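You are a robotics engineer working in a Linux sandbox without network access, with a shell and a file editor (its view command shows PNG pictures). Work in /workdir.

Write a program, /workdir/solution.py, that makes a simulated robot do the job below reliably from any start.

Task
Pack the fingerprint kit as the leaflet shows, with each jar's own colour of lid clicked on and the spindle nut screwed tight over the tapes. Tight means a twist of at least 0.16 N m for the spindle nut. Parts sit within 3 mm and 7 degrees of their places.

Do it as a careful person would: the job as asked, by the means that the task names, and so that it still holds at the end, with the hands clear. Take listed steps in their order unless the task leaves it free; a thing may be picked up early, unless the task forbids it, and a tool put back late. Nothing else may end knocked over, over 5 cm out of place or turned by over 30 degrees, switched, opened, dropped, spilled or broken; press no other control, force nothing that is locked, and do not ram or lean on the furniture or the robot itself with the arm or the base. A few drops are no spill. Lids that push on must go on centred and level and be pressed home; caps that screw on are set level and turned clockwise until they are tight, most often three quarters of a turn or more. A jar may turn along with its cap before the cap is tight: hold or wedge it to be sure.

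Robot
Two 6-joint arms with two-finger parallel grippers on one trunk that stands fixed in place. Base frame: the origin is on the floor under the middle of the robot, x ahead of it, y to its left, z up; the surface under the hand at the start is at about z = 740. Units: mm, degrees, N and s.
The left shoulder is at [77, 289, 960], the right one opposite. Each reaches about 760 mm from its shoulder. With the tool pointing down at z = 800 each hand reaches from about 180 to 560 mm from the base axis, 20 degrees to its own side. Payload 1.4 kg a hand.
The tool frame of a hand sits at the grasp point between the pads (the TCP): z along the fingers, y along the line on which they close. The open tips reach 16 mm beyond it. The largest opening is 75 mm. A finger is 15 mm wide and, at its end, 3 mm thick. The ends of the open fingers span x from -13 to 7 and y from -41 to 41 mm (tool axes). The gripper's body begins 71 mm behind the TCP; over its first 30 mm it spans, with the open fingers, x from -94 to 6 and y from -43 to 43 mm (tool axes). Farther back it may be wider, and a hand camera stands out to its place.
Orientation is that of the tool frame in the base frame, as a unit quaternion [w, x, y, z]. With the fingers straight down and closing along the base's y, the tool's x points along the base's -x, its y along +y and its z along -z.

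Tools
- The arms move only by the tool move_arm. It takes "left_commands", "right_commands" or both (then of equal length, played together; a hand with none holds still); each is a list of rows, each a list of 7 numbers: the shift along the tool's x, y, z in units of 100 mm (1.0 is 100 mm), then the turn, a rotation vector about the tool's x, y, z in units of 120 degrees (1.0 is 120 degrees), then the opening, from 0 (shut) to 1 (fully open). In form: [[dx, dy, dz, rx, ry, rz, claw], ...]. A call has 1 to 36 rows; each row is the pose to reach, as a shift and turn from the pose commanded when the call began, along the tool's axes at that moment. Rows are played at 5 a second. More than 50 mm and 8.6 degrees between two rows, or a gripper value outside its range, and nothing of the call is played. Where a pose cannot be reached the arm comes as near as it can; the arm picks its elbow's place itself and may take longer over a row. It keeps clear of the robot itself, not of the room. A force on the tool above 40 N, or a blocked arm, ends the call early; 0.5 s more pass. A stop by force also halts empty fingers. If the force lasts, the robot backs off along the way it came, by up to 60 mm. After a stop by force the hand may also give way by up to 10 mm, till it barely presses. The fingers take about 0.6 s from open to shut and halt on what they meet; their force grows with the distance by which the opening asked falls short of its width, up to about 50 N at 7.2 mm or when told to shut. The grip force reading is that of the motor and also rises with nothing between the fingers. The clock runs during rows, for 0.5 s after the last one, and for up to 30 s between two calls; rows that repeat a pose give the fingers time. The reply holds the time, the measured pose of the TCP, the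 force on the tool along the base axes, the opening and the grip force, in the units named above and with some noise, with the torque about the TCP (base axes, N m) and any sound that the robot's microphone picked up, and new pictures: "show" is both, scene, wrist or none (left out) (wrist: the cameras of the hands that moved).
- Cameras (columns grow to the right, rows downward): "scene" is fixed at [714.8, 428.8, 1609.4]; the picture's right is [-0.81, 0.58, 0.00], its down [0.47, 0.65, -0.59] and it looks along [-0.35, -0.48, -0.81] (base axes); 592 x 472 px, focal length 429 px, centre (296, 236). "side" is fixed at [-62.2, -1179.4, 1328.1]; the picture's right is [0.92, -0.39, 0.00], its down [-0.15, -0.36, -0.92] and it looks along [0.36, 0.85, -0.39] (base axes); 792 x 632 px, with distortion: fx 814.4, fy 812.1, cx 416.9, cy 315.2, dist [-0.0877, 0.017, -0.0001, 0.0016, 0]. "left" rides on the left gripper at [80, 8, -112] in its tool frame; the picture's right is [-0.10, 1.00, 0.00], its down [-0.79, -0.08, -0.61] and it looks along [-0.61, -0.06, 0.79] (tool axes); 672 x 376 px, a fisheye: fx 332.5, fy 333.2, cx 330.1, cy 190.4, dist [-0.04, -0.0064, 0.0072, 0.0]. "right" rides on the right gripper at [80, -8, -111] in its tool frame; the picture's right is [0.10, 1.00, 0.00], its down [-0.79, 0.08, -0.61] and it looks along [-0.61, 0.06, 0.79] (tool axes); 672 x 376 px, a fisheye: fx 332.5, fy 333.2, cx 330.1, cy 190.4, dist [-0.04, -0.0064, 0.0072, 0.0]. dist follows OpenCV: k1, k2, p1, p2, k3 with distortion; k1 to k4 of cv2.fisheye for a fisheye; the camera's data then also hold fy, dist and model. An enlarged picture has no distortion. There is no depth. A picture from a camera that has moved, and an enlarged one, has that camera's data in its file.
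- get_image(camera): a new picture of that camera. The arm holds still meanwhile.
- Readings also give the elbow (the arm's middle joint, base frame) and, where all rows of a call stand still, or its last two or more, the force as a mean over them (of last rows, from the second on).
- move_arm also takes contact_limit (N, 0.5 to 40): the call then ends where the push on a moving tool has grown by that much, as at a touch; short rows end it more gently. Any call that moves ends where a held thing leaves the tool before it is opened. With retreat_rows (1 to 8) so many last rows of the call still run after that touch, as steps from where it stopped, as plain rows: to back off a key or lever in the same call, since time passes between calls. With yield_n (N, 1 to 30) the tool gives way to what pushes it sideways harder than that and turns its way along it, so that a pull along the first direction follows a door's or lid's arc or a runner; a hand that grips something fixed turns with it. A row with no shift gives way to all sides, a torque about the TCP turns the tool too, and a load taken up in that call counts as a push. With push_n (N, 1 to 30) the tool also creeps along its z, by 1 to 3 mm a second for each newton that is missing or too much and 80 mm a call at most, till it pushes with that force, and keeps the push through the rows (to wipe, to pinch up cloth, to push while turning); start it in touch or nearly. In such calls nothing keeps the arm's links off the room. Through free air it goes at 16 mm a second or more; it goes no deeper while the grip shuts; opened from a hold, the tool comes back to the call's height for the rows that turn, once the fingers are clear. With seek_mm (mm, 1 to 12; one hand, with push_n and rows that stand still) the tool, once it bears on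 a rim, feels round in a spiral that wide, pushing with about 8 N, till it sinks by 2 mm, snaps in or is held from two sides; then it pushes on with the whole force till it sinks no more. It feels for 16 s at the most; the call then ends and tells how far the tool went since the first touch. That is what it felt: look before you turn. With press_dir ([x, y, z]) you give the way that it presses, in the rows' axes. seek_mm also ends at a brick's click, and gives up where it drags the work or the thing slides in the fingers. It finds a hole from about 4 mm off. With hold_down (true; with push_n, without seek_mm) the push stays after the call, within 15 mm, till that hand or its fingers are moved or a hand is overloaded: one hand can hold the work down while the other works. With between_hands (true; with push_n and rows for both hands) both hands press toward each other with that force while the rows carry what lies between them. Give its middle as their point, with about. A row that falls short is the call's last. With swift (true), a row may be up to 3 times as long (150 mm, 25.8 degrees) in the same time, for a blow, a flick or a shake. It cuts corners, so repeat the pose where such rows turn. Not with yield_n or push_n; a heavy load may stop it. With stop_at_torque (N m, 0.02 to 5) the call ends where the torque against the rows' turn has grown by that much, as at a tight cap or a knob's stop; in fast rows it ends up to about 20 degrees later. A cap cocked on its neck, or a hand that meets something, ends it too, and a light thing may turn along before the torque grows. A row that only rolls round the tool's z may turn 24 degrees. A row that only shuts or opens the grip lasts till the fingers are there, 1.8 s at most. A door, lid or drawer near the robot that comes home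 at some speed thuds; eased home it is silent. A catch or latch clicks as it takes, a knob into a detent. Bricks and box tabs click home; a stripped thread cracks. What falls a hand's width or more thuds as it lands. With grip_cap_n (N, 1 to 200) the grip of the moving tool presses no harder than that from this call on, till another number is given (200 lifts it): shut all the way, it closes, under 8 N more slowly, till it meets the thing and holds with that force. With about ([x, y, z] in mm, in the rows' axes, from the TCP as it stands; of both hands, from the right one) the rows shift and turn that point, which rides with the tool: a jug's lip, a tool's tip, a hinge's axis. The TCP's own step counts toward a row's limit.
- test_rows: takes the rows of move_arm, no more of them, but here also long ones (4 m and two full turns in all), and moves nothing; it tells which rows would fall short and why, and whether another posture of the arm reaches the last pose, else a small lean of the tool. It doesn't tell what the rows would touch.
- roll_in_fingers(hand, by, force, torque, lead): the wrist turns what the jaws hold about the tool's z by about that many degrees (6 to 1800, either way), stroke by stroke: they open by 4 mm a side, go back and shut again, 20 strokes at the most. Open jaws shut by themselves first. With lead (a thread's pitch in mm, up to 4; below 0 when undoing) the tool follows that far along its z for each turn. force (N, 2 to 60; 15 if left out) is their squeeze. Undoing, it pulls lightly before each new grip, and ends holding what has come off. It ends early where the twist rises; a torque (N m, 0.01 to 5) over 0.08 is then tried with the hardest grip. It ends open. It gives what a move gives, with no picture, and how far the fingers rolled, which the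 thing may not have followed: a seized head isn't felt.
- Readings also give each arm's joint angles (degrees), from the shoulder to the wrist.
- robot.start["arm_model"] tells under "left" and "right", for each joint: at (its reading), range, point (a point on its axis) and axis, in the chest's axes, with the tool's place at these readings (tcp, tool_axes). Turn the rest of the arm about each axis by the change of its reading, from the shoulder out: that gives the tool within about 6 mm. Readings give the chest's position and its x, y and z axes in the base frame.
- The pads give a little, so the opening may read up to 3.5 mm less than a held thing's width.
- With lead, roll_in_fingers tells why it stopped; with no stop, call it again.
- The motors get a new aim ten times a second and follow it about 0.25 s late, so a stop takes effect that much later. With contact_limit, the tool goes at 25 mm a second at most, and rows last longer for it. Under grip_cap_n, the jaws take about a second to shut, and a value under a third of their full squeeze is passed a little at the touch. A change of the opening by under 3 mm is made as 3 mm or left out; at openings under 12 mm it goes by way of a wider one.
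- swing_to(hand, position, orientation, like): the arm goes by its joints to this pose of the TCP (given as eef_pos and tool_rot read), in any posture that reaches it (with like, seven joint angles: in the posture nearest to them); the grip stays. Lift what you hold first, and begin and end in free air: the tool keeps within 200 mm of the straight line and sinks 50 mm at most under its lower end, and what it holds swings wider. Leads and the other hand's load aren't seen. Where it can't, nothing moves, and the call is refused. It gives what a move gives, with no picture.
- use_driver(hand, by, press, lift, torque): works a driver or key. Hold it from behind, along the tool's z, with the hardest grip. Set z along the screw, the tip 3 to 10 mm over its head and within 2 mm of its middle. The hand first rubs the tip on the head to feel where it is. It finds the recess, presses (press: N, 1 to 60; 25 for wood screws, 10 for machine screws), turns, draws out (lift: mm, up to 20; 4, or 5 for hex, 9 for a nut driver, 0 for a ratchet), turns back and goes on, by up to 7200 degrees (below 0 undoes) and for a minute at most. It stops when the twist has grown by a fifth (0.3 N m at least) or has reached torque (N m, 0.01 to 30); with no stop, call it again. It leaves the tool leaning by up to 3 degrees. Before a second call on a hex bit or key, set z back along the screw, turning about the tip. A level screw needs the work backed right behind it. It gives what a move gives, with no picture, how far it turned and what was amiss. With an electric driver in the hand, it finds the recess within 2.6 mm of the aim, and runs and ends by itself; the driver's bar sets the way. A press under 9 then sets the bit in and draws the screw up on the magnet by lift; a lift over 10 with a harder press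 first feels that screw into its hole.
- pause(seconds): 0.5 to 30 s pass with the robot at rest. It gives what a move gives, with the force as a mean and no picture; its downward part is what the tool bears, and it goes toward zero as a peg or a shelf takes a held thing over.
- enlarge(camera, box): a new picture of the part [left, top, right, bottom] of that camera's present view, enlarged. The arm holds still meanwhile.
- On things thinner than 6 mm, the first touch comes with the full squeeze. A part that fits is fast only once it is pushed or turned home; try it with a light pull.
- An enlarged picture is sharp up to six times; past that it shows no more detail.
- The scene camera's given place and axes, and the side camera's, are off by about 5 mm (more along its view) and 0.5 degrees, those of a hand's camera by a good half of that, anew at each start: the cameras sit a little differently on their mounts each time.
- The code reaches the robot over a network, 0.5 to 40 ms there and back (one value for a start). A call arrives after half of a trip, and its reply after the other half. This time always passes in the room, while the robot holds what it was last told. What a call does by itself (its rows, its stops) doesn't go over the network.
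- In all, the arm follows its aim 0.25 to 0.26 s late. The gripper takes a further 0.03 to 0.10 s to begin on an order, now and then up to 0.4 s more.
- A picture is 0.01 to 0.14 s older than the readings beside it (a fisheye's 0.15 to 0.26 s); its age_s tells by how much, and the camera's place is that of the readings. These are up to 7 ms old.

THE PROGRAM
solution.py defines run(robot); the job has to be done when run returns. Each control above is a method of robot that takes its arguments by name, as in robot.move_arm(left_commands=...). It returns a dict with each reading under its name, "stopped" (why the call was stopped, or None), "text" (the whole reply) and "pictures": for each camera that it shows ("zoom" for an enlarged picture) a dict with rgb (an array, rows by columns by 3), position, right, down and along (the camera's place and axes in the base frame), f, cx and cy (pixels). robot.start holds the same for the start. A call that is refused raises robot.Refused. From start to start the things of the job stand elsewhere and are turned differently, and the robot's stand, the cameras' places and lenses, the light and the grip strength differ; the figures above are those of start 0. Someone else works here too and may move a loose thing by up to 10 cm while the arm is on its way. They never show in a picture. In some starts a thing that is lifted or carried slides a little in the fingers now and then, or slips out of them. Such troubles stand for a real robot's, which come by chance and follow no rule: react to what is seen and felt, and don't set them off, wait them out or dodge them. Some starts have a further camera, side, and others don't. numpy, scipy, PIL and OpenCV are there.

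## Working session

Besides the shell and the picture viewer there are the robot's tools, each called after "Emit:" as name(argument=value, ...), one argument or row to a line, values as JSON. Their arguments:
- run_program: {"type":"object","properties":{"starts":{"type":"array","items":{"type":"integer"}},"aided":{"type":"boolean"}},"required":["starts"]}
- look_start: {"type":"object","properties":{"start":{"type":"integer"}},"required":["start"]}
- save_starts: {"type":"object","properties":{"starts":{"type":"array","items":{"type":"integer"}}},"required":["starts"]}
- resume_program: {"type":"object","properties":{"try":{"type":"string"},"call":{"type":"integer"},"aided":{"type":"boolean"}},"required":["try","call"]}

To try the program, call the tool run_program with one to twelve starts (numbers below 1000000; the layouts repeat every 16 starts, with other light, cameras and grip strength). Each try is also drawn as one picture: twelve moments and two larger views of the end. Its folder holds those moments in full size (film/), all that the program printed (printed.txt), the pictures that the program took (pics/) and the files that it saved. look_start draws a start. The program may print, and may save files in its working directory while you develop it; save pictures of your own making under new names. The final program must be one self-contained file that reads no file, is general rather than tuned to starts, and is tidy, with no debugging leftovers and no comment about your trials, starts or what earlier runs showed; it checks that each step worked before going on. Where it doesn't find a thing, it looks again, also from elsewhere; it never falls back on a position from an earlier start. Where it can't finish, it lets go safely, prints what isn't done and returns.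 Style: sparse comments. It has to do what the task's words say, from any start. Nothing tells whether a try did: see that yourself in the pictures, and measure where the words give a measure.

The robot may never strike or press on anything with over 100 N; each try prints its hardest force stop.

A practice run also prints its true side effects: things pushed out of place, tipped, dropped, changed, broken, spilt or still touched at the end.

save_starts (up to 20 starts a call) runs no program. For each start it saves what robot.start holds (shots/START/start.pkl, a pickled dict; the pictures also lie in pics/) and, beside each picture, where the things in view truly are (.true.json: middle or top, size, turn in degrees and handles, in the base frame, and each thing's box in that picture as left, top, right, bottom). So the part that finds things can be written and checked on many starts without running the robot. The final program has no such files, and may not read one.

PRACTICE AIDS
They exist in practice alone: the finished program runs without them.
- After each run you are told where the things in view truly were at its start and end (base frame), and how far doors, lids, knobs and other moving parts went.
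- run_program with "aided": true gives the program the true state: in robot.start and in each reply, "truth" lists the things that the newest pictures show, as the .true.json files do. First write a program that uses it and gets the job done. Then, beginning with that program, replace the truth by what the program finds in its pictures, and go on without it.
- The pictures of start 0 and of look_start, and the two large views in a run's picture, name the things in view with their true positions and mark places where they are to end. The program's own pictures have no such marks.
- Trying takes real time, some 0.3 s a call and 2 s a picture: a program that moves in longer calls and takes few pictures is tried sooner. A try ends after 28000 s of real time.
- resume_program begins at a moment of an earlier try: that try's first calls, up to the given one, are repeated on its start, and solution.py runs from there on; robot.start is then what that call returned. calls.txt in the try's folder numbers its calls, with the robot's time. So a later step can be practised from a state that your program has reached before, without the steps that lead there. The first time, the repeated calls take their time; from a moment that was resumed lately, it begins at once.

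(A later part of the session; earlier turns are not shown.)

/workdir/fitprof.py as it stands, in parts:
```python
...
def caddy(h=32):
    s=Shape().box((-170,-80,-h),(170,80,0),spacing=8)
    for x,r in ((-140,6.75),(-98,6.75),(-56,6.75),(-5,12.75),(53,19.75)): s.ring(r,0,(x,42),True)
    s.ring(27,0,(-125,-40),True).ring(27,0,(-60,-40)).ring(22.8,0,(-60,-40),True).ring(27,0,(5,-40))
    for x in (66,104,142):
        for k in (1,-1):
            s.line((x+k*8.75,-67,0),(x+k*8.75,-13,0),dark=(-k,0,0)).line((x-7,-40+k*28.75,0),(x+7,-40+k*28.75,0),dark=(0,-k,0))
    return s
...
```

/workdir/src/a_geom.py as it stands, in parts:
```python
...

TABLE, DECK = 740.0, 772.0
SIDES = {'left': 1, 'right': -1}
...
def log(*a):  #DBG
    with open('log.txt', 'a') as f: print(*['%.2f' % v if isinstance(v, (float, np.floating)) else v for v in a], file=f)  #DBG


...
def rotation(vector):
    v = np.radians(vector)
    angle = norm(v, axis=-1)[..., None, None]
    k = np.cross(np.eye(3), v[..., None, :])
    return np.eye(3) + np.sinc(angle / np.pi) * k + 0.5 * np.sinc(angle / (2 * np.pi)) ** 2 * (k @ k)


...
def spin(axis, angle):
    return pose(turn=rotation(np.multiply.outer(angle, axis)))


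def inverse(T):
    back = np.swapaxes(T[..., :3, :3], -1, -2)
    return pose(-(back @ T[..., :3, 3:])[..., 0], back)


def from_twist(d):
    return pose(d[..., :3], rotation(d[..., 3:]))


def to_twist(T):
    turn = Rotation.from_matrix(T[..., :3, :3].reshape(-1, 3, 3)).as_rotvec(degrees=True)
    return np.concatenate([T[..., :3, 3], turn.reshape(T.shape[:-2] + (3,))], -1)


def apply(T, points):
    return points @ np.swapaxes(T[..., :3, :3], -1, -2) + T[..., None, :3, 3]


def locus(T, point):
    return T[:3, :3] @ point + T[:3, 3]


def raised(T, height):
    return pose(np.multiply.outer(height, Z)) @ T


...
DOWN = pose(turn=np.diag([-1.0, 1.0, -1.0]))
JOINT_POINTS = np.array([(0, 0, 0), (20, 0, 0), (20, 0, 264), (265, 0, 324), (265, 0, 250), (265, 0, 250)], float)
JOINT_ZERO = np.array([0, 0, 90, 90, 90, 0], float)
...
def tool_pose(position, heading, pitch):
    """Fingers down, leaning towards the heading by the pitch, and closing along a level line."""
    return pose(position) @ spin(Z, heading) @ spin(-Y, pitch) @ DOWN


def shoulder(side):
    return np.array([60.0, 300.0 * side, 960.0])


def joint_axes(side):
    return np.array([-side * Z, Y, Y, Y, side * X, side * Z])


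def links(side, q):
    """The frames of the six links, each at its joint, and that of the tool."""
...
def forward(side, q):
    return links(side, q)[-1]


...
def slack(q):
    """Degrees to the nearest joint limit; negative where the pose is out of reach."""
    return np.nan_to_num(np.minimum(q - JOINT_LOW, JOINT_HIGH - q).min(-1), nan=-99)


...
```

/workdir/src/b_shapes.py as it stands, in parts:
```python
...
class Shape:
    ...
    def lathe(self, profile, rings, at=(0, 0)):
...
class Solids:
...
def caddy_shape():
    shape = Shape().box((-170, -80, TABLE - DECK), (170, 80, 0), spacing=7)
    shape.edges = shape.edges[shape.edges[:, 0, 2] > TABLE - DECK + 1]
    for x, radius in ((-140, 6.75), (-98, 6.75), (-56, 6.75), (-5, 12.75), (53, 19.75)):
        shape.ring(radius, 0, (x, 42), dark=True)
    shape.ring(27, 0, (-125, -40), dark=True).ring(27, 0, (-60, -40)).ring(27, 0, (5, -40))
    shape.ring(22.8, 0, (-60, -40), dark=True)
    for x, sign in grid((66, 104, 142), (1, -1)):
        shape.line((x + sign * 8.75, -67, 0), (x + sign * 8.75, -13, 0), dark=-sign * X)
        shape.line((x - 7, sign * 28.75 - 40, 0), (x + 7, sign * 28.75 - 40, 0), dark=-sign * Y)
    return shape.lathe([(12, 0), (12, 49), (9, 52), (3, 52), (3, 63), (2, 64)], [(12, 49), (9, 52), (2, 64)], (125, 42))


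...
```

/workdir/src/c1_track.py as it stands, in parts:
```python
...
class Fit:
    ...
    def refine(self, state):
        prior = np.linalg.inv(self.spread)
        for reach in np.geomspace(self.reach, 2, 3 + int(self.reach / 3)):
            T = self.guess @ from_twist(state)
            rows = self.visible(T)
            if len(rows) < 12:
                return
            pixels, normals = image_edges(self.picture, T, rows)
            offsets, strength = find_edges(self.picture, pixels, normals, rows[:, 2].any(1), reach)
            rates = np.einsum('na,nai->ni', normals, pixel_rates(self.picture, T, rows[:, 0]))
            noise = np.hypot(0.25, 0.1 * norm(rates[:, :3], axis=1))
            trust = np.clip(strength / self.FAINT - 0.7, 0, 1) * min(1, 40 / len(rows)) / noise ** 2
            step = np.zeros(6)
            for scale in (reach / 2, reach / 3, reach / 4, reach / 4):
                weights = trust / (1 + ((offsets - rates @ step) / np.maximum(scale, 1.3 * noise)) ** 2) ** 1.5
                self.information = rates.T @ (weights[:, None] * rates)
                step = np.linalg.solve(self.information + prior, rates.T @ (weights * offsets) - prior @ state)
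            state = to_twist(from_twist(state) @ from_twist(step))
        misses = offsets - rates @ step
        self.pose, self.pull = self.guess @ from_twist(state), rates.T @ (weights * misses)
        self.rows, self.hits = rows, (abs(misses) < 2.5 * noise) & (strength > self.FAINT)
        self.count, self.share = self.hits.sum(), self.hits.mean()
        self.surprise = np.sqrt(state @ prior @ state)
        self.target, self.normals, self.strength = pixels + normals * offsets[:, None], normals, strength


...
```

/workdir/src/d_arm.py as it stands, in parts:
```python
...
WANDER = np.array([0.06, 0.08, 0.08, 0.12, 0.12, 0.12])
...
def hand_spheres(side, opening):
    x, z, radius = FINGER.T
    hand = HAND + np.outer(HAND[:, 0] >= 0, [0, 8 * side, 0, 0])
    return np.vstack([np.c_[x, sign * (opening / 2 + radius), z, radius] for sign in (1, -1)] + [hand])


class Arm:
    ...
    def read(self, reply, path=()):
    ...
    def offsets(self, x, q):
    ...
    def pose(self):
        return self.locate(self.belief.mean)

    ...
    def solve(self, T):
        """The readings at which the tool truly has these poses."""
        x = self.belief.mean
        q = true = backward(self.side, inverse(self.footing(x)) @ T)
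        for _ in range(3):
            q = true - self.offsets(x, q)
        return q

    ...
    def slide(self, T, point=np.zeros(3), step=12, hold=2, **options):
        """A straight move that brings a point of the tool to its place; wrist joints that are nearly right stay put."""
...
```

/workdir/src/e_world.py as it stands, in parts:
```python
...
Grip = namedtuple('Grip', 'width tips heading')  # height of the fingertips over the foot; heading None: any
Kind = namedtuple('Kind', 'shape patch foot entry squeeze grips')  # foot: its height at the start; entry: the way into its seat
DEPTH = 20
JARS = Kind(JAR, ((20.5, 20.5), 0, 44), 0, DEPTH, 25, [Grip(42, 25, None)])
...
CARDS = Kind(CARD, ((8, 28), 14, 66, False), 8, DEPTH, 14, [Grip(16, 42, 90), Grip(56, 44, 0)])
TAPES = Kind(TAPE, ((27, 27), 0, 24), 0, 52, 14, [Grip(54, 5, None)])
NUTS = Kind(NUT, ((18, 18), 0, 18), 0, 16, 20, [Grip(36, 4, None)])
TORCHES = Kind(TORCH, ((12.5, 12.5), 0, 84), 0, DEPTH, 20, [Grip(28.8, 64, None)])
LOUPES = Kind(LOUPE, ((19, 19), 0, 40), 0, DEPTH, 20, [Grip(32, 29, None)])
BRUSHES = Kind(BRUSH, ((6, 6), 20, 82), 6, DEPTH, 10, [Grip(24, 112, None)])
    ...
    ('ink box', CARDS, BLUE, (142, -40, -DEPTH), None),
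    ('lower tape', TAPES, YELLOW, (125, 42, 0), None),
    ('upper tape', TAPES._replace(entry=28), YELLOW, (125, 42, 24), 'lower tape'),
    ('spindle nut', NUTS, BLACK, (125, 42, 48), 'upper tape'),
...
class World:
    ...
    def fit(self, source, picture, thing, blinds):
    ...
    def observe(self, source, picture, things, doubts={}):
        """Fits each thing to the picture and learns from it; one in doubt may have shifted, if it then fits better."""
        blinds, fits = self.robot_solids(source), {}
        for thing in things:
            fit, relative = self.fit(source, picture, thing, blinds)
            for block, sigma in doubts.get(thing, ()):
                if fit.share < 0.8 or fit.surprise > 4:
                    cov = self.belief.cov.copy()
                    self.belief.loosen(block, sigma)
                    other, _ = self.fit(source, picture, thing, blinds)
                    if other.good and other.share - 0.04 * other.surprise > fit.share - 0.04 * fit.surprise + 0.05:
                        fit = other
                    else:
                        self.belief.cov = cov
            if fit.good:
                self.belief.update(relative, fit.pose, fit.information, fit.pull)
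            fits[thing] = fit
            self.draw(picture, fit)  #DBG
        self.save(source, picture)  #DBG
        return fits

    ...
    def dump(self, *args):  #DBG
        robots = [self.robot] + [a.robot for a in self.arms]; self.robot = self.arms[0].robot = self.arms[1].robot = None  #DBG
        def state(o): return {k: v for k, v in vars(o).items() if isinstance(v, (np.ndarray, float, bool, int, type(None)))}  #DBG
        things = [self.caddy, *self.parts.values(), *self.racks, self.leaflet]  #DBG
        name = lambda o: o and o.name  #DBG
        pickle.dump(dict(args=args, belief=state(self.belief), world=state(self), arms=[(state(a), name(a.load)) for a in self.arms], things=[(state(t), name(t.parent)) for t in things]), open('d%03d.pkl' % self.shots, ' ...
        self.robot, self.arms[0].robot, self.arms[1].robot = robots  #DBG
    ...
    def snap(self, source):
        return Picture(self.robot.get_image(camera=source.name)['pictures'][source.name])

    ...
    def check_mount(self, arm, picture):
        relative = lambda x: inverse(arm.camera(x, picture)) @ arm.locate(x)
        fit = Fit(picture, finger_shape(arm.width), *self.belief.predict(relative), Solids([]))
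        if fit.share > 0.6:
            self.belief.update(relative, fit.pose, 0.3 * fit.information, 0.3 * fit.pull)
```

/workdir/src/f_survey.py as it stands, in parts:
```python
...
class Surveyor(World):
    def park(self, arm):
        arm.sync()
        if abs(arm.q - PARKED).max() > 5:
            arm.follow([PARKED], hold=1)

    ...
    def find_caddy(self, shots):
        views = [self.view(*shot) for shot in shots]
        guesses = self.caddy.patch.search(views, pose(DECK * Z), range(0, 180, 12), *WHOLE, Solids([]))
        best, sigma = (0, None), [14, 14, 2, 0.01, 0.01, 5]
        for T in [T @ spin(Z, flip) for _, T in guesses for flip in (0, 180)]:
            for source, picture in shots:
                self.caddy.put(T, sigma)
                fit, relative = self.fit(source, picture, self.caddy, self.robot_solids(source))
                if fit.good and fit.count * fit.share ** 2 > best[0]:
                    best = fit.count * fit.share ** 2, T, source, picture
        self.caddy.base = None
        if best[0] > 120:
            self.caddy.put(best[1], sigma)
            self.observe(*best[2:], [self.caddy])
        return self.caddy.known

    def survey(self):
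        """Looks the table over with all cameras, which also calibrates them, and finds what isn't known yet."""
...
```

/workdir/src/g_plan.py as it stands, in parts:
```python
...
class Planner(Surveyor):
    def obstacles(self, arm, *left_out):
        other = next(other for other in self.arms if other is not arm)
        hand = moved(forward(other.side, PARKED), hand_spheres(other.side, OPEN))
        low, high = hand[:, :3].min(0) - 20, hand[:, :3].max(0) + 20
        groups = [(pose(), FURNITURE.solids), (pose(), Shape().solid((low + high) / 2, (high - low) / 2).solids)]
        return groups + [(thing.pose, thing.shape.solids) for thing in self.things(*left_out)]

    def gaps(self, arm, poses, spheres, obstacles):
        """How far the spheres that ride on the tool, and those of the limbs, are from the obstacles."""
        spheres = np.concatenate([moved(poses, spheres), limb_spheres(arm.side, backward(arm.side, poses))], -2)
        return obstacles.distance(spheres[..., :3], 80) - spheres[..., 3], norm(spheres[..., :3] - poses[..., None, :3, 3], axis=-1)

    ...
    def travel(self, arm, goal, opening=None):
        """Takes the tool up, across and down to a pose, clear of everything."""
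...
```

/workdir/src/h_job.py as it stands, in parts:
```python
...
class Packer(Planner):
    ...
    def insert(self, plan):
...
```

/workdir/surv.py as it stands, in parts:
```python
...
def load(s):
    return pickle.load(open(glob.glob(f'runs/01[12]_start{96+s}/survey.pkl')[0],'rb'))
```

```bash
cd /workdir && python3 - <<'P'
import re
def sub(f,a,b,n=1):
    s=open(f).read(); assert a in s,(f,a); open(f,'w').write(s.replace(a,b) if n==0 else s.replace(a,b,n))
sub('src/a_geom.py','740.0, 772.0','740.0, 774.0')
sub('src/b_shapes.py',"shape.lathe([(12, 0), (12, 49), (9, 52), (3, 52), (3, 63), (2, 64)], [(12, 49), (9, 52), (2, 64)], (125, 42))","shape.lathe([(12, 0), (12, 47), (9, 50), (3, 50), (3, 61.3), (2.3, 62)], [(12, 47), (9, 50), (2.3, 62)], (125, 40))")
sub('src/e_world.py','DEPTH = 20','DEPTH = 22')
sub('src/e_world.py','(125, 42,','(125, 40,',0)
sub('src/e_world.py','0, 52, 14, [Grip(54','0, 50, 14, [Grip(54')
sub('src/e_world.py','entry=28','entry=26')
sub('src/e_world.py','0, 18), 0, 16, 20','0, 18), 0, 14, 20')
sub('src/e_world.py','Grip(32, 29, None)','Grip(35, 29, None)')
sub('src/f_survey.py','[14, 14, 2, 0.01, 0.01, 5]','[14, 14, 0.2, 0.01, 0.01, 5]')
sub('src/c1_track.py',"        self.target, self.normals, self.strength = pixels + normals * offsets[:, None], normals, strength\n","")
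sub('src/e_world.py',"            fits[thing] = fit\n","""            fits[thing] = fit
            if fit.good and isinstance(source, Arm): pickle.dump(dict(arm=source.name, q=source.q, play=source.play, load=source.load and source.load.name, thing=thing.name, held=thing.parent is source, pose=fit.pose, info=fit.information, pull=fit.pull, nominal=picture.nominal, t=float(source.clock), share=fit.share, count=fit.count, shot=getattr(self, 'shots', 0) + 1), open('fits.pkl', 'ab'))  #DBG
""")
sub('src/e_world.py',"        if fit.share > 0.6:\n","""        if fit.share > 0.6: pickle.dump(dict(arm=arm.name, q=arm.q, play=arm.play, thing='fingers', pose=fit.pose, info=fit.information, pull=fit.pull, nominal=picture.nominal, t=float(arm.clock)), open('fits.pkl', 'ab'))  #DBG
        if fit.share > 0.6:
""")
P
cat > exp_cal.py <<'P'
from h_job import *
#MAIN
def run(robot):
    w=Packer(robot);w.survey();rng=np.random.default_rng(1)
    for arm in w.arms:
        n=0
        for _ in range(3000):
            if n>=45: break
            T=tool_pose(locus(w.caddy.pose,np.array([rng.uniform(-150,150),rng.uniform(-70,70),rng.uniform(75,130)])),rng.uniform(-180,180),rng.choice([0,0,10,20,30,45,-15]))
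            q=arm.solve(T)
            if slack(q)<3 or slack(arm.solve(raised(T,15)))<1 or (abs(q[5])<60 and rng.random()<.7): continue
            if w.gaps(arm,T[None],hand_spheres(arm.side,75),Solids(w.obstacles(arm)))[0].min()<20: continue
            aim=locus(T,np.array([0,0,60.]));l=locus(inverse(w.caddy.pose),aim)
            if abs(l[0])>170 or abs(l[1])>80: continue
            try:
                w.travel(arm,raised(T,12));arm.slide(T)
            except Failure as e: log(e);continue
            n+=1;log('POSE',arm.name,arm.q)
            w.observe(arm,w.snap(arm),[w.caddy],{w.caddy:[(arm.wander,4*WANDER),(arm.wander,10*WANDER)]})
        w.park(arm)
P
./mk.sh src/[a-h]*.py exp_cal.py; grep -n "surprise\|strength" src/*.py | grep -v DBG | wc -l
```

```text
11
```

Emit:
run_program(
  starts=[0,1,3],
)

```text
start 0: the program ran to its end; ended at 619 s after 316 calls; force stops 0; side effects: none; picture: runs/021_start0/film.png
truly, at the start (base frame, mm): kit caddy middle [383.0, -36.0, 788.0], turned 5.0 degrees; powder jar middle [244.0, 143.0, 763.0], turned -52.0 degrees; powder jar middle [378.0, 354.0, 763.0], turned -165.0 degrees; powder jar middle [554.0, 276.0, 763.0], turned 99.0 degrees; powder brush middle [454.0, 245.0, 813.0], turned -94.0 degrees; powder brush middle [447.0, 141.0, 813.0], turned -94.0 degrees; magnetic wand middle [451.0, 193.0, 797.0], turned -94.0 degrees; card pack middle [407.0, -379.0, 781.0], turned -120.0 degrees; card pack middle [383.0, -421.0, 781.0], turned -120.0 degrees; ink box middle [431.0, -337.0, 781.0], turned -120.0 degrees; ultraviolet torch middle [553.0, -347.0, 783.0], turned 137.0 degrees; brass loupe middle [547.0, -223.0, 762.0], turned -136.0 degrees; lifting tape roll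 middle [271.0, -316.0, 752.0], turned 0.0 degrees; lifting tape roll middle [232.0, -424.0, 752.0], turned -110.0 degrees; jar lid middle [370.0, 265.0, 747.0], turned 87.0 degrees; jar lid middle [360.0, 162.0, 747.0], turned -32.0 degrees
truly, at the end (base frame, mm): kit caddy middle [383.0, -36.0, 788.0], turned 5.0 degrees; powder jar middle [244.0, 143.0, 763.0], turned -52.0 degrees; powder jar middle [378.0, 354.0, 763.0], turned -165.0 degrees; powder jar middle [554.0, 276.0, 763.0], turned 99.0 degrees; powder brush middle [454.0, 245.0, 813.0], turned -94.0 degrees; powder brush middle [447.0, 141.0, 813.0], turned -94.0 degrees; magnetic wand middle [451.0, 193.0, 797.0], turned -94.0 degrees; card pack middle [407.0, -379.0, 781.0], turned -120.0 degrees; card pack middle [383.0, -421.0, 781.0], turned -120.0 degrees; ink box middle [431.0, -337.0, 781.0], turned -120.0 degrees; ultraviolet torch middle [553.0, -347.0, 783.0], turned 137.0 degrees; brass loupe middle [547.0, -223.0, 762.0], turned -136.0 degrees; lifting tape roll middle [271.0, -316.0, 752.0], turned 0.0 degrees; lifting tape roll middle [232.0, -424.0, 752.0], turned -110.0 degrees; jar lid middle [370.0, 265.0, 747.0], turned 87.0 degrees; jar lid middle [360.0, 162.0, 747.0], turned -32.0 degrees

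start 1: the program ran to its end; ended at 681 s after 326 calls; force stops 0; side effects: none; picture: runs/021_start1/film.png
truly, at the start (base frame, mm): kit caddy middle [486.0, 30.0, 788.0], turned -174.0 degrees; powder jar middle [376.0, 467.0, 763.0], turned 107.0 degrees; powder jar middle [467.0, 210.0, 763.0], turned 123.0 degrees; powder jar middle [324.0, 242.0, 763.0], turned -171.0 degrees; powder brush middle [546.0, 406.0, 813.0], turned -94.0 degrees; powder brush middle [539.0, 302.0, 813.0], turned -94.0 degrees; magnetic wand middle [542.0, 354.0, 797.0], turned -94.0 degrees; card pack middle [633.0, -242.0, 781.0], turned -86.0 degrees; card pack middle [636.0, -290.0, 781.0], turned -86.0 degrees; ink box middle [630.0, -194.0, 781.0], turned -86.0 degrees; ultraviolet torch middle [445.0, -322.0, 783.0], turned 72.0 degrees; brass loupe middle [473.0, -153.0, 762.0], turned -148.0 degrees; lifting tape roll middle [517.0, -280.0, 752.0], turned 11.0 degrees; lifting tape roll middle [295.0, -235.0, 752.0], turned 72.0 degrees; jar lid middle [700.0, 295.0, 747.0], turned 161.0 degrees; jar lid middle [405.0, 326.0, 747.0], turned 49.0 degrees
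truly, at the end (base frame, mm): kit caddy middle [486.0, 30.0, 788.0], turned -174.0 degrees; powder jar middle [376.0, 467.0, 763.0], turned 107.0 degrees; powder jar middle [467.0, 210.0, 763.0], turned 123.0 degrees; powder jar middle [324.0, 242.0, 763.0], turned -171.0 degrees; powder brush middle [546.0, 406.0, 813.0], turned -94.0 degrees; powder brush middle [539.0, 302.0, 813.0], turned -94.0 degrees; magnetic wand middle [542.0, 354.0, 797.0], turned -94.0 degrees; card pack middle [633.0, -242.0, 781.0], turned -86.0 degrees; card pack middle [636.0, -290.0, 781.0], turned -86.0 degrees; ink box middle [630.0, -194.0, 781.0], turned -86.0 degrees; ultraviolet torch middle [445.0, -322.0, 783.0], turned 72.0 degrees; brass loupe middle [473.0, -153.0, 762.0], turned -148.0 degrees; lifting tape roll middle [517.0, -280.0, 752.0], turned 11.0 degrees; lifting tape roll middle [295.0, -235.0, 752.0], turned 72.0 degrees; jar lid middle [700.0, 295.0, 747.0], turned 161.0 degrees; jar lid middle [405.0, 326.0, 747.0], turned 49.0 degrees

start 3: the program ran to its end; ended at 623 s after 318 calls; force stops 0; side effects: none; picture: runs/021_start3/film.png
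truly, at the start (base frame, mm): kit caddy middle [361.0, -88.0, 788.0], turned -88.0 degrees; powder jar middle [317.0, 145.0, 763.0], turned 95.0 degrees; powder jar middle [225.0, 144.0, 763.0], turned 168.0 degrees; powder jar middle [329.0, 274.0, 763.0], turned 127.0 degrees; powder brush middle [460.0, 253.0, 813.0], turned -92.0 degrees; powder brush middle [457.0, 149.0, 813.0], turned -92.0 degrees; magnetic wand middle [458.0, 201.0, 797.0], turned -92.0 degrees; card pack middle [348.0, -355.0, 781.0], turned -96.0 degrees; card pack middle [343.0, -403.0, 781.0], turned -96.0 degrees; ink box middle [353.0, -307.0, 781.0], turned -96.0 degrees; ultraviolet torch middle [470.0, -303.0, 783.0], turned -88.0 degrees; brass loupe middle [196.0, -23.0, 762.0], turned 154.0 degrees; lifting tape roll middle [522.0, -390.0, 752.0], turned -91.0 degrees; lifting tape roll middle [312.0, -502.0, 752.0], turned -42.0 degrees; jar lid middle [533.0, 164.0, 747.0], turned 110.0 degrees; jar lid middle [471.0, 365.0, 747.0], turned 15.0 degrees
truly, at the end (base frame, mm): kit caddy middle [361.0, -88.0, 788.0], turned -88.0 degrees; powder jar middle [317.0, 145.0, 763.0], turned 95.0 degrees; powder jar middle [225.0, 144.0, 763.0], turned 168.0 degrees; powder jar middle [329.0, 274.0, 763.0], turned 127.0 degrees; powder brush middle [460.0, 253.0, 813.0], turned -92.0 degrees; powder brush middle [457.0, 149.0, 813.0], turned -92.0 degrees; magnetic wand middle [458.0, 201.0, 797.0], turned -92.0 degrees; card pack middle [348.0, -355.0, 781.0], turned -96.0 degrees; card pack middle [343.0, -403.0, 781.0], turned -96.0 degrees; ink box middle [353.0, -307.0, 781.0], turned -96.0 degrees; ultraviolet torch middle [470.0, -303.0, 783.0], turned -88.0 degrees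; brass loupe middle [196.0, -23.0, 762.0], turned 154.0 degrees; lifting tape roll middle [522.0, -390.0, 752.0], turned -91.0 degrees; lifting tape roll middle [312.0, -502.0, 752.0], turned -42.0 degrees; jar lid middle [533.0, 164.0, 747.0], turned 110.0 degrees; jar lid middle [471.0, 365.0, 747.0], turned 15.0 degrees
```

```bash
cd /workdir && cat > cal2.py <<'P'
import sys,pickle
sys.path.insert(0,'src')
from h_job import *
from scipy.optimize import least_squares
def fits(run):
    f=open(f'runs/{run}/fits.pkl','rb');o=[]
    while 1:
        try:o.append(pickle.load(f))
        except EOFError: return o
TR={0:(383,-36,5),1:(486,30,-174),3:(361,-88,-88)}
def feats_old(side,q,play):
    *frames,tool=links(side,q)
    reach=np.hypot(*np.moveaxis(np.array(frames+[tool])[...,:2,3]-shoulder(side)[:2],-1,0));hand=(reach[4]+reach[6])/2
    weight=np.stack([0*hand,11*reach[2]+9*reach[3]+13*hand-33*reach[1],9*(reach[3]-reach[2])+13*(hand-reach[2]),12*(hand-reach[3]),700*np.cos(np.radians(q[...,4])),0*hand],-1)/1000
    a=np.radians(q-[0,30,90,50,90,0])
    return np.stack(np.broadcast_arrays(1,play,weight,np.sin(a),np.cos(a)-1),-2),np.array([3.5,.12,.3,1,1])[:,None]+np.zeros(6)
def torque(side,q,link,point,m=1):
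    fr=links(side,q);p=apply(fr[link],np.array([point],float))[:,0]
    t=np.stack([(np.cross(p-T[:,:3,3],-9.81e-3*m*Z)*(T[:,:3,:3]@ax)).sum(-1)*(i<=min(link,5)) for i,(T,ax) in enumerate(zip(fr[:6],joint_axes(side)))],-1)
    return t
def solve(D,side,feat,s,geo=0,toolsig=1e-3,show=False,Wd=WANDER):
    q=np.array([d['q'] for d in D]);play=np.array([d['play'] for d in D]);F,sig=feat(side,q,play)
    nom=inverse(forward(side,q))@np.array([d['nominal'] for d in D]);seen=np.array([d['pose'] for d in D]);lens=np.array([80,8*side,-112.])
    C=pose([*TR[s][:2],DECK])@spin(Z,TR[s][2]);n=F.shape[1]*6
    sg=np.r_[sig.ravel(),[4,4,4,.7,.7,.7],[3,3,3,.3,.3,.3],[.3,.3,.1,.01,.01,.3],np.full(6,toolsig),np.tile([1,1,1,.3,.3,.3],6)*max(geo,1e-4)]
    def model(x,extra=0):
        qq=q+(F*x[:n].reshape(-1,6)).sum(1)+extra;b,m,c,tl=x[n:n+6],x[n+6:n+12],x[n+12:n+18],x[n+18:n+24];g=x[n+24:].reshape(6,6)
        turns=rotation((qq-JOINT_ZERO)[...,None]*joint_axes(side));T=pose(shoulder(side))@from_twist(b)
        for i,off in enumerate(np.diff(JOINT_POINTS,axis=0,prepend=0)): T=T@pose(off)@from_twist(g[i])@pose(turn=turns[:,i])
        T=T@pose([-44,0,-166.3])@DOWN@from_twist(tl)
        return T,inverse(T@pose(lens)@from_twist(m)@pose(-lens)@nom)@C@from_twist(c)
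    res=lambda x,e=0:to_twist(inverse(seen)@model(x,e)[1])
    x=0*sg;w=np.ones(len(D))
    for it in range(6):
        r=res(x);J=np.stack([(res(x+1e-4*e)-r)/1e-4 for e in np.eye(len(x))],-1);Jw=np.stack([(res(x,1e-4*e)-r)/1e-4 for e in np.eye(6)],-1)
        Cv=np.linalg.inv(np.array([d['info'] for d in D])+1e-6*np.eye(6))+Jw@np.diag(Wd**2)@Jw.transpose(0,2,1);W=np.linalg.inv(Cv)
        chi=np.einsum('ni,nij,nj->n',r,W,r)
        if it>1:w=1/(1+chi/30)
        H=np.einsum('n,nai,nab,nbj->ij',w,J,W,J,optimize=True)+np.diag(sg**-2.);x=x-np.linalg.solve(H,np.einsum('n,nai,nab,nb->i',w,J,W,r,optimize=True)+x/sg**2)
    r=res(x);P=np.linalg.inv(H)
    loo=np.array([np.linalg.solve(np.eye(6)-w[i]*J[i]@P@J[i].T@W[i],r[i]) for i in range(len(D))])
    dq=-np.einsum('ij,naj,nab,nb->ni',np.diag(np.ones(6)*1.),Jw,np.linalg.inv(np.linalg.inv(np.array([d['info'] for d in D])+1e-6*np.eye(6))+Jw@Jw.transpose(0,2,1)),loo)
    T=model(x)[0];T2=model(x,dq)[0];e=(T2@pose([0,0,20]))[:,:3,3]-(T@pose([0,0,20]))[:,:3,3]
    ev=np.sum(chi.clip(0,40))+np.sum((x/sg)**2)+np.linalg.slogdet(H)[1]+2*np.log(sg).sum()
    return dict(x=x,n=n,e=e,dq=dq,q=q,play=play,ev=ev,chi=chi,sd=np.sqrt(np.diag(P)))
SETS=[(s,a,[d for d in fits(f'021_start{s}') if d['arm']==a and d['thing']=='caddy' and d['count']>150]) for s in TR for a in SIDES]
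def test(name,feat,**k):
    R=[solve(D,SIDES[a],feat,s,**k) for s,a,D in SETS]
    e=np.vstack([r['e'] for r in R]);print('%-22s'%name,'ev',np.round([r['ev'] for r in R]),'sum %.0f'%sum(r['ev'] for r in R),'xy rms %.2f p95 %.2f max %.1f'%(np.sqrt((e[:,:2]**2).sum(1).mean()),np.percentile(norm(e[:,:2],axis=1),95),norm(e[:,:2],axis=1).max()),'dq',np.vstack([r['dq'] for r in R]).std(0));return R
if __name__=='__main__':
    print([len(D) for _,_,D in SETS])
    R=test('old',feats_old)
    test('tool',feats_old,toolsig=2)
    test('geo',feats_old,geo=1)
    for r in R[:2]:
        print(r['x'][:r['n']].reshape(-1,6));print(r['x'][r['n']:r['n']+18].reshape(-1,6))
    r=R[1];o=np.argsort(r['q'][:,5])
    for i in o: print(r['q'][i].round(0),r['play'][i].round(0),r['dq'][i],r['e'][i].round(1))
P
python3 cal2.py; grep -c "caddy NO" runs/021_start*/log.txt
```

```text
[50, 48, 51, 49, 49, 52]
old                    ev [291. 407. 378. 277. 267. 282.] sum 1902 xy rms 0.96 p95 1.51 max 6.4 dq [0.07 0.09 0.14 0.12 0.08 0.1 ]
tool                   ev [299. 416. 386. 285. 275. 290.] sum 1951 xy rms 0.96 p95 1.51 max 6.4 dq [0.07 0.09 0.14 0.12 0.08 0.1 ]
geo                    ev [314. 431. 393. 296. 289. 307.] sum 2031 xy rms 0.94 p95 1.52 max 6.4 dq [0.08 0.09 0.13 0.12 0.08 0.09]
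[[ 0.26 -0.09 -0.03 -2.15 -0.72 -2.49]
 [-0.12 -0.04  0.01 -0.05 -0.03 -0.04]
 [ 0.    0.03  0.07  0.09  0.03  0.  ]
 [-0.04 -0.08 -0.11 -0.18 -0.42 -0.06]
 [-0.15  0.35 -0.54  0.69  0.12 -0.05]]
[[-4.04  1.21  1.64  0.06 -0.45 -0.01]
 [-2.7  -1.31  4.02 -0.12 -0.16  0.04]
 [ 0.02 -0.01 -0.   -0.    0.   -0.09]]
[[-0.28  0.52 -0.18  4.93  0.75  1.88]
 [-0.14 -0.09 -0.   -0.02 -0.05 -0.03]
 [ 0.    0.03  0.03  0.15  0.03  0.  ]
 [ 0.04 -0.08 -0.35 -0.5  -0.5  -0.02]
 [ 0.15 -0.09 -1.2   0.86  0.03  0.  ]]
[[15.58 -0.13 -6.63  0.09 -1.24 -0.01]
 [ 2.19 -0.11  0.6   0.05  0.12  0.01]
 [-0.09  0.01  0.   -0.    0.   -0.41]]
[  53.    6.  116.   54.   89. -103.] [-1.  1.  1. -1.  0. -1.] [-0.   -0.02 -0.02  0.04 -0.02  0.04] [-0.1 -0.   0.2]
[  31.   52.   46.   81.   59. -100.] [ 1. -1.  1. -1.  1.  1.] [ 0.47 -0.31  0.62 -0.18 -0.22  0.02] [-3.9  3.  -0. ]
[ 40.  28.  94.  57.  59. -99.] [-0.  1.  1. -1. -1. -1.] [-0.08  0.08 -0.08  0.06  0.05 -0.09] [ 0.6 -0.4 -0.2]
[ 30.  47.  62.  67.  78. -94.] [-1.  1.  1. -1. -1. -1.] [-0.02  0.06 -0.07 -0.07  0.07 -0.04] [ 0.7  0.  -0.2]
[ 64.  15. 117.  48. 103. -75.] [ 1.  1.  1. -1.  1. -1.] [ 0.03 -0.02  0.05  0.02  0.05  0.04] [-0.2 -0.3 -0. ]
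[ 40.  33.  91.  51.  89. -68.] [ 1.  1.  1. -1.  1. -1.] [-0.01  0.04 -0.04  0.05 -0.04 -0.03] [-0.1  0.  -0.1]
[ 48.  31.  78.  73. 102. -65.] [ 1.  1. -1.  1.  1. -1.] [-0.01  0.02 -0.08 -0.27  0.06  0.05] [1.2 0.9 0. ]
[ 68.  16. 103.  55.  88. -64.] [ 1.  1.  1. -1. -1.  1.] [ 0.09  0.04  0.05  0.04 -0.08  0.03] [-0.9 -0.2 -0.5]
[ 55.  34.  89.  59. 102. -63.] [ 1.  1.  1. -1. -1.  1.] [-0.06  0.09 -0.02 -0.09 -0.    0.05] [ 0.4  0.  -0.6]
[ 36.  34.  81.  55.  80. -62.] [-1.  1.  1. -1. -1. -1.] [-0.08  0.03 -0.03 -0.    0.09 -0.04] [ 0.6 -0.6 -0. ]
[ 44.  56.  48.  79. 101. -55.] [ 1.  1.  1. -1. -1. -1.] [-0.04  0.16 -0.18 -0.23  0.   -0.03] [ 1.3  0.8 -0.8]
[ 47.  23. 100.  44.  82. -45.] [ 1.  1.  1. -1. -1. -1.] [-0.01  0.05 -0.02  0.05  0.11  0.01] [ 0.2 -0.5 -0.2]
[ 28.  31.  93.  13.  62. -32.] [ 0.  1.  1. -1. -1. -1.] [ 0.04  0.05  0.01 -0.08  0.08  0.01] [ 0.1  0.1 -0.5]
[ 39.  34.  89.  53.  89. -28.] [-1.  1.  1. -1.  1. -1.] [-0.02 -0.01  0.04 -0.06 -0.04 -0.02] [ 0.1  0.1 -0.1]
[-36.   9.  97.  70.  90. -28.] [-1. -1.  1.  1.  1.  1.] [ 0.07 -0.19  0.41  0.14 -0.02  0.04] [-1.8  1.8 -0.6]
[ 29.  55.  41.  60.  80. -27.] [-1. -1.  1. -1. -1. -1.] [ 0.4   0.09  0.31  0.17 -0.22  0.  ] [-4.1  2.7 -2.5]
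[ 42.  15. 104.  38.  81. -24.] [ 1.  1.  1. -1. -0. -1.] [ 0.02  0.05  0.01 -0.    0.01 -0.02] [-0.1 -0.  -0.4]
[ 55.  45.  69.  61.  89. -23.] [ 1.  0.  1. -1. -1.  1.] [-0.02 -0.09 -0.05 -0.07  0.04  0.09] [0.6 0.5 0.7]
[ -7.  -8. 115.  73.  90.  -7.] [ 1.  1.  1.  1. -1. -1.] [ 0.08 -0.15  0.29 -0.19 -0.02  0.38] [-0.4  0.7 -0.8]
[-3. 34. 67. 67. 89. -4.] [-1.  1. -1. -1.  1. -1.] [-0.04  0.01 -0.14  0.07  0.03  0.16] [ 0.3 -0.3  0.6]
[ 46.  13. 111.  51.  89.  -2.] [-1.  1.  1. -1.  1. -1.] [-0.02 -0.05 -0.    0.06 -0.01 -0.13] [-0.  -0.2  0.3]
[ 46.   5. 110.  30.  89.  -1.] [ 1. -1.  1. -1.  0. -1.] [-0.12 -0.08 -0.01  0.11 -0.05 -0.04] [ 0.2 -0.7  0.4]
[31. 60. 40. 76. 89.  1.] [-1. -1.  1. -1. -1.  1.] [ 0.53 -0.21  0.7   0.29 -0.19  0.44] [-6.   2.3 -0.7]
[42. 31. 88. 27. 95. 10.] [ 1.  1.  1. -1.  1.  1.] [-0.03  0.01 -0.01  0.    0.04 -0.05] [ 0.3 -0.3 -0. ]
[37. 56. 49. 50. 94. 12.] [-1.  1.  1. -1.  1. -0.] [-0.02 -0.11  0.02 -0.14  0.1  -0.01] [0.9 0.  1. ]
[34.  9. 97. 70. 89. 12.] [ 1.  1. -1. -1. -1.  1.] [ 0.06  0.08  0.12  0.12 -0.23 -0.12] [-1.5  0.1 -0.7]
[ 43.   2. 129.   1. 103.  13.] [ 1.  1.  1. -1. -1.  1.] [-0.02 -0.02 -0.04  0.   -0.12  0.04] [0.  0.4 0.4]
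[37. 41. 74. 60. 89. 23.] [-1.  0.  1. -1.  0.  1.] [-0.05 -0.09 -0.01 -0.01  0.13 -0.01] [ 0.7 -0.4  0.6]
[ 51.  29.  96.  24. 104.  27.] [ 1.  1.  1. -1.  0. -1.] [-0.02 -0.01  0.04  0.03  0.01 -0.05] [-0.  -0.4 -0.2]
[ 40.   9. 122.  35.  94.  30.] [-1.  1.  1. -1. -0. -1.] [-0.02 -0.   -0.03 -0.01 -0.14 -0.05] [-0.   0.4  0.2]
[ 52.  -0. 123.  30. 109.  40.] [-1.  1.  1. -1.  1.  1.] [ 0.03 -0.04 -0.01 -0.07 -0.06 -0.06] [0.  0.5 0.3]
[ 69.  12. 120.  22. 111.  44.] [ 1.  1.  1. -1.  1.  1.] [-0.   -0.06  0.01  0.08  0.03 -0.03] [ 0.  -0.3  0.3]
[57. 26. 97. 52. 89. 47.] [-1.  1.  1. -1. -1. -1.] [-0.03 -0.02  0.03  0.08  0.05 -0.12] [ 0.  -0.7 -0. ]
[ 54.   5. 123.  34. 104.  47.] [-1.  1.  1. -1.  1.  1.] [ 0.09 -0.09 -0.02 -0.05 -0.14 -0.1 ] [-0.4  0.9  0.5]
[ 40.  19. 107.  37. 105.  50.] [-0.  1.  1. -1.  1.  1.] [ 0.   -0.01  0.05 -0.04 -0.01  0.08] [-0.1  0.  -0.2]
[50. 30. 87. 58. 88. 68.] [ 1.  1.  1. -1.  0.  1.] [-0.01 -0.05  0.07 -0.01  0.03 -0.12] [-0.1 -0.4  0. ]
[ 40.  33.  80.  53. 117.  69.] [ 1.  1.  1. -1. -1. -0.] [-0.    0.06  0.01 -0.12  0.11 -0.02] [ 0.5 -0.1 -0.3]
[28. 38. 83. 54. 89. 71.] [-1.  1.  1. -1.  0.  1.] [ 0.01 -0.01 -0.05  0.03  0.04  0.08] [0.2 0.1 0.3]
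[21. 46. 66. 66. 74. 74.] [-1.  1.  1. -1. -1.  1.] [-0.05 -0.12 -0.   -0.03  0.03  0.05] [ 0.6 -0.2  0.8]
[ 56.   8. 121.  39. 118.  76.] [ 1.  1.  1. -1.  1. -1.] [ 0.03  0.02 -0.   -0.02 -0.01 -0.  ] [-0.1  0.2 -0.1]
[ 24.  20. 103.  54.  74.  81.] [ 0.  1.  1. -1. -1.  1.] [-0.05  0.03 -0.09  0.07  0.01  0.05] [ 0.4 -0.1  0.2]
[ 50.  33.  81.  58. 108.  81.] [ 1.  1.  1. -1.  1. -1.] [-0.03 -0.06  0.04  0.    0.04 -0.09] [ 0.2 -0.4  0.3]
[ 21.  24. 102.  50.  74.  87.] [-0.  1.  1. -1. -1.  1.] [ 0.01 -0.01  0.02 -0.01 -0.07  0.09] [-0.1  0.2  0.1]
[ 39.  24. 102.  49. 109.  88.] [-1.  1.  1. -1.  1. -1.] [-0.06  0.09  0.01 -0.04  0.04  0.05] [ 0.2 -0.4 -0.6]
[44. 28. 97. 50. 89. 92.] [-1.  1.  1. -1. -1. -1.] [-0.02 -0.22 -0.01  0.03  0.08  0.02] [0.6 0.1 1.4]
[ 49.  22.  99.  57. 108.  97.] [ 0.  1.  1. -1.  1.  1.] [-0.02 -0.04  0.05 -0.01 -0.04 -0.01] [-0.2 -0.1 -0. ]
[ 54.   8. 124.  50. 108. 106.] [ 1.  1.  1. -1.  1.  1.] [ 0.02  0.07 -0.05  0.   -0.08  0.07] [-0.1  0.4 -0.2]
[ 41.  24.  98.  48.  75. 109.] [ 1.  1.  1. -1. -1.  1.] [-0.04 -0.04  0.04 -0.03  0.02 -0.09] [ 0.2 -0.3  0.1]
runs/021_start0/log.txt:40
runs/021_start1/log.txt:33
runs/021_start3/log.txt:34
```

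```bash
cd /workdir && cat > t9.py <<'P'
from cal2 import *
R=test('old',feats_old)
for r,(s,a,D) in zip(R,SETS):
    print(s,a,'off',r['x'][:6],'base',r['x'][r['n']:r['n']+6],'+-',r['sd'][r['n']:r['n']+3],'caddy',r['x'][r['n']+12:r['n']+18])
    for i in np.argsort(-norm(r['e'][:,:2],axis=1))[:5]: print('    ',D[i]['shot'],r['q'][i].round(0),r['play'][i].round(0),r['dq'][i],r['e'][i].round(1),D[i]['count'],'%.2f'%D[i]['share'],'chi %.0f'%r['chi'][i])
P
python3 t9.py; grep -n "caddy NO" runs/021_start0/log.txt | tail -22
```

```text
old                    ev [291. 407. 378. 277. 267. 282.] sum 1902 xy rms 0.96 p95 1.51 max 6.4 dq [0.07 0.09 0.14 0.12 0.08 0.1 ]
0 left off [ 0.26 -0.09 -0.03 -2.15 -0.72 -2.49] base [-4.04  1.21  1.64  0.06 -0.45 -0.01] +- [1.56 1.53 1.21] caddy [ 0.02 -0.01 -0.   -0.    0.   -0.09]
     38 [36. 41. 74. 67. 91. 71.] [-1.  1.  1. -1.  1.  1.] [-0.17  0.07 -0.1   0.02  0.12  0.08] [ 1.4  1.  -0.2] 320 0.98 chi 8
     37 [ 71.  35.  83.  79. 133. 113.] [ 1.  1.  1. -1.  1.  1.] [ 0.17  0.03 -0.08 -0.07  0.05  0.12] [-0.5 -1.3  0.1] 473 0.95 chi 5
     15 [-35.  12.  95.  74.  91. -23.] [-1. -1.  1. -1. -1.  1.] [ 0.04  0.04  0.01  0.26  0.15 -0.11] [-1.2 -0.4 -0. ] 308 0.80 chi 3
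     9 [34. 16. 92. 75. 90. 16.] [ 1.  1. -1.  1.  1.  1.] [ 0.2   0.05 -0.16  0.27 -0.01 -0.1 ] [-1.  -0.6  0.5] 527 0.93 chi 7
     43 [ 44.  53.  48.  67.  76. -42.] [-1. -1.  1. -1. -1. -1.] [ 0.01  0.08 -0.08  0.29  0.05  0.  ] [-0.7  0.8 -0.4] 392 1.00 chi 2
0 right off [-0.28  0.52 -0.18  4.93  0.75  1.88] base [15.58 -0.13 -6.63  0.09 -1.24 -0.01] +- [1.29 1.48 1.14] caddy [-0.09  0.01  0.   -0.    0.   -0.41]
     82 [31. 60. 40. 76. 89.  1.] [-1. -1.  1. -1. -1.  1.] [ 0.53 -0.21  0.7   0.29 -0.19  0.44] [-6.   2.3 -0.7] 333 0.92 chi 88
     93 [ 29.  55.  41.  60.  80. -27.] [-1. -1.  1. -1. -1. -1.] [ 0.4   0.09  0.31  0.17 -0.22  0.  ] [-4.1  2.7 -2.5] 233 0.82 chi 46
     101 [  31.   52.   46.   81.   59. -100.] [ 1. -1.  1. -1.  1.  1.] [ 0.47 -0.31  0.62 -0.18 -0.22  0.02] [-3.9  3.  -0. ] 459 0.93 chi 52
     23 [-36.   9.  97.  70.  90. -28.] [-1. -1.  1.  1.  1.  1.] [ 0.07 -0.19  0.41  0.14 -0.02  0.04] [-1.8  1.8 -0.6] 603 0.90 chi 3
     88 [ 44.  56.  48.  79. 101. -55.] [ 1.  1.  1. -1. -1. -1.] [-0.04  0.16 -0.18 -0.23  0.   -0.03] [ 1.3  0.8 -0.8] 505 0.99 chi 4
1 left off [ 0.07  0.8  -0.38  3.33  1.21 -1.06] base [11.53 -2.65 -3.86 -0.09 -0.83 -0.  ] +- [1.26 1.86 1.09] caddy [ 0.06 -0.02  0.   -0.   -0.    0.2 ]
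     51 [ 28.  63.  32.  75. 118.  77.] [ 1.  1.  1. -1.  1.  1.] [ 0.15 -0.28  0.46  0.98 -0.19  0.87] [-5.3  0.5 -0.2] 165 0.95 chi 100
     73 [ 36.  62.  40.  75.  89. -10.] [ 1.  1.  1. -1.  1.  1.] [-0.   -0.08  0.39  0.2  -0.09  0.07] [-2.2  1.2 -0.6] 494 0.93 chi 10
     42 [ 49.   1. 132.   2. 108.  22.] [-1.  1.  1. -1. -1. -1.] [ 0.03 -0.   -0.42  0.06  0.04  0.02] [ 1.4 -1.8  2.5] 525 0.89 chi 3
     76 [40. 62. 37. 78. 89. 65.] [-1. -0.  1. -1.  1. -0.] [ 0.02 -0.41  0.74  0.02  0.14  0.26] [-1.6  1.6  0.3] 495 0.88 chi 19
     15 [-36.  10.  96.  71.  89. -26.] [-1. -1.  1.  1. -0.  1.] [ 0.28 -0.1   0.31  0.08 -0.02  0.01] [-0.5 -2.1 -0.6] 490 0.83 chi 2
1 right off [ 0.4   1.12 -0.56 -0.21  1.33 -1.81] base [ 0.17  3.56 -1.81  0.14 -0.93  0.02] +- [1.47 1.87 1.14] caddy [ 0.    0.02  0.   -0.   -0.    0.14]
     23 [-36.  12.  94.  74.  89. -24.] [-1. -1.  1. -1.  0.  1.] [ 0.1  -0.2   0.27  0.08  0.12 -0.01] [-1.2  1.   0. ] 501 0.77 chi 2
     96 [ 56.  58.  46.  76.  88. -43.] [-1.  1.  1. -1.  1. -1.] [-0.16  0.04  0.1  -0.05  0.06  0.05] [ 1.  -1.1 -0.7] 364 1.00 chi 5
     81 [ 52.  40.  72.  69.  88. -78.] [ 1.  1.  1. -1.  1. -1.] [ 0.14  0.06 -0.18  0.29 -0.11 -0.07] [-1.3  0.6  0.3] 331 0.91 chi 7
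     118 [ 45.  50.  58.  74.  68. -93.] [-0.  1.  1. -1. -1. -1.] [ 0.04 -0.01  0.21  0.06  0.09  0.03] [-0.9 -0.9 -0.8] 225 0.88 chi 4
     88 [  35.   38.   78.   77.   60. -112.] [ 1.  1.  1. -1.  1. -1.] [-0.04  0.05 -0.27  0.07  0.07 -0.1 ] [1.2 0.3 0.6] 248 0.91 chi 3
3 left off [-0.59  0.21 -0.3  -0.9  -2.38  1.78] base [-2.58  3.79 -0.37  0.07 -0.77  0.02] +- [1.77 1.41 1.12] caddy [ 0.02  0.01  0.   -0.    0.    0.01]
     77 [ 54.  33.  91.  56.  92. -90.] [ 1.  1.  1. -1.  1.  1.] [ 0.13 -0.02  0.01  0.04 -0.22 -0.14] [-1.3 -1.  -0.1] 459 0.94 chi 8
     37 [ 60.  51.  65.  81. 134. 111.] [ 1.  1.  1. -1.  1. -0.] [-0.05  0.06 -0.17 -0.13  0.16  0.1 ] [ 1.4 -0.7  0.3] 286 0.99 chi 4
     41 [ 48.  35.  77.  59.  75. -61.] [ 0.  1.  1. -1.  1.  0.] [-0.07  0.01 -0.09  0.08  0.16  0.01] [0.9 0.6 0.3] 429 1.00 chi 3
     63 [48. 42. 71. 68. 92. -4.] [ 1.  1.  1. -1. -1. -1.] [ 0.11 -0.03  0.02  0.02 -0.08 -0.08] [-0.8 -0.6  0.2] 405 1.00 chi 3
     39 [ 47.  56.  45.  78. 102.  75.] [ 1. -1.  1. -1.  1.  1.] [ 0.09 -0.03  0.17 -0.08 -0.05  0.02] [-0.9 -0.4 -0.5] 404 0.95 chi 2
3 right off [-0.85  0.93 -0.12  0.01 -2.28  1.66] base [-0.88 -2.95 -2.33 -0.24 -1.29 -0.03] +- [1.1  1.46 1.01] caddy [-0.02  0.01  0.   -0.   -0.   -0.06]
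     119 [ 40.  55.  52.  73.  92. -37.] [-1. -0.  1. -1. -1.  1.] [ 0.05  0.04  0.21  0.06 -0.08  0.02] [-1.4 -0.3 -1.1] 325 1.00 chi 3
     18 [ 45.   7. 109.  35.  91.  -2.] [ 1. -1.  1. -1. -1. -1.] [-0.08  0.01  0.06  0.19 -0.01 -0.01] [-0.4 -1.1 -0.7] 201 0.99 chi 2
     82 [ 43.  31.  91.  74. 134. 113.] [ 0.  1.  1. -1.  1. -1.] [-0.01  0.   -0.05 -0.2   0.1  -0.07] [1.  0.5 0.1] 224 0.91 chi 2
     17 [34. 12. 95. 74. 92. 12.] [ 1.  1. -1.  1.  1.  1.] [ 0.12 -0.01 -0.01  0.11 -0.06  0.06] [-0.9  0.5  0.2] 538 0.97 chi 2
     87 [ 35.  39.  76.  65. 101.  97.] [-1.  1.  1. -1.  1.  1.] [-0.07 -0.24 -0.06  0.12  0.1   0.1 ] [ 0.8 -0.5  2. ] 351 0.99 chi 11
31:      scene caddy NO share 0.30 n 174 shown 0.84 sur 3.18 [  9.67 -40.07   5.64  -0.49   0.15  10.93]
32:      side caddy NO share 0.30 n 137 shown 0.62 sur 2.83 [ 10.14 -30.51   4.74   0.06  -0.86   5.15]
33:      scene caddy NO share 0.17 n 96 shown 0.84 sur 0.74 [-4.22  5.96  2.84  0.06  0.17 -2.37]
34:      scene caddy NO share 0.27 n 182 shown 0.79 sur 4.56 [ 64.23 -32.13   0.58  -0.58  -0.65  11.56]
35:      side caddy NO share 0.34 n 153 shown 0.62 sur 3.68 [  7.77 -31.75   5.39   0.35  -1.08   8.31]
36:      side caddy NO share 0.29 n 126 shown 0.62 sur 3.40 [  6.04 -29.98   4.5    0.24  -1.01   8.18]
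37:      scene caddy NO share 0.25 n 176 shown 1.00 sur 2.94 [ 14.37  -4.94 -24.08  -0.41  -1.1   -0.05]
38:      side caddy NO share 0.23 n 155 shown 1.00 sur 1.53 [-0.26 27.11 -1.52  0.08  0.03  2.  ]
39:      scene caddy NO share 0.21 n 145 shown 1.00 sur 2.08 [ 8.37 13.05 -4.57 -0.25 -0.14  8.16]
40:      scene caddy NO share 0.19 n 134 shown 1.00 sur 1.82 [10.37 12.57  1.03  0.2  -0.    7.69]
41:      side caddy NO share 0.19 n 127 shown 1.00 sur 2.27 [ 2.91 34.11 -4.55 -0.02  0.3  -4.9 ]
42:      side caddy NO share 0.16 n 110 shown 1.00 sur 3.39 [ 29.01   7.19 -14.38  -0.54   0.97   5.3 ]
43:      scene caddy NO share 0.22 n 153 shown 1.00 sur 1.83 [-2.45 11.24 -7.99  0.37  0.26  7.35]
44:      side caddy NO share 0.26 n 177 shown 1.00 sur 2.79 [24.21  2.53  6.57 -0.54  0.83 -0.4 ]
45:      scene caddy NO share 0.21 n 142 shown 1.00 sur 1.74 [-3.59 10.47 -3.72  0.33  0.02  7.73]
46:      scene caddy NO share 0.19 n 131 shown 1.00 sur 2.82 [-18.96  18.21  13.79  -0.03  -0.27   6.17]
47:      side caddy NO share 0.19 n 126 shown 1.00 sur 2.57 [-8.56 25.66 -1.17  0.64 -0.57  5.76]
48:      side caddy NO share 0.23 n 158 shown 1.00 sur 3.33 [25.89  5.2   7.44 -0.68  1.02  2.01]
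71:      left caddy NO share 0.84 n 38 shown 0.07 sur 0.98 [-0.31  0.34  0.09 -0.09 -0.07 -0.4 ]
75:      left caddy NO share 0.77 n 50 shown 0.09 sur 1.37 [ 3.95 -0.39  1.24 -0.12  0.03  0.51]
409:      left caddy NO share 1.00 n 52 shown 0.08 sur 1.21 [ 0.45  0.33 -0.46  0.08 -0.04  0.05]
438:      right caddy NO share 0.30 n 101 shown 0.48 sur 3.37 [ 3.92 -1.38  2.25  0.01 -0.67 -0.07]
```

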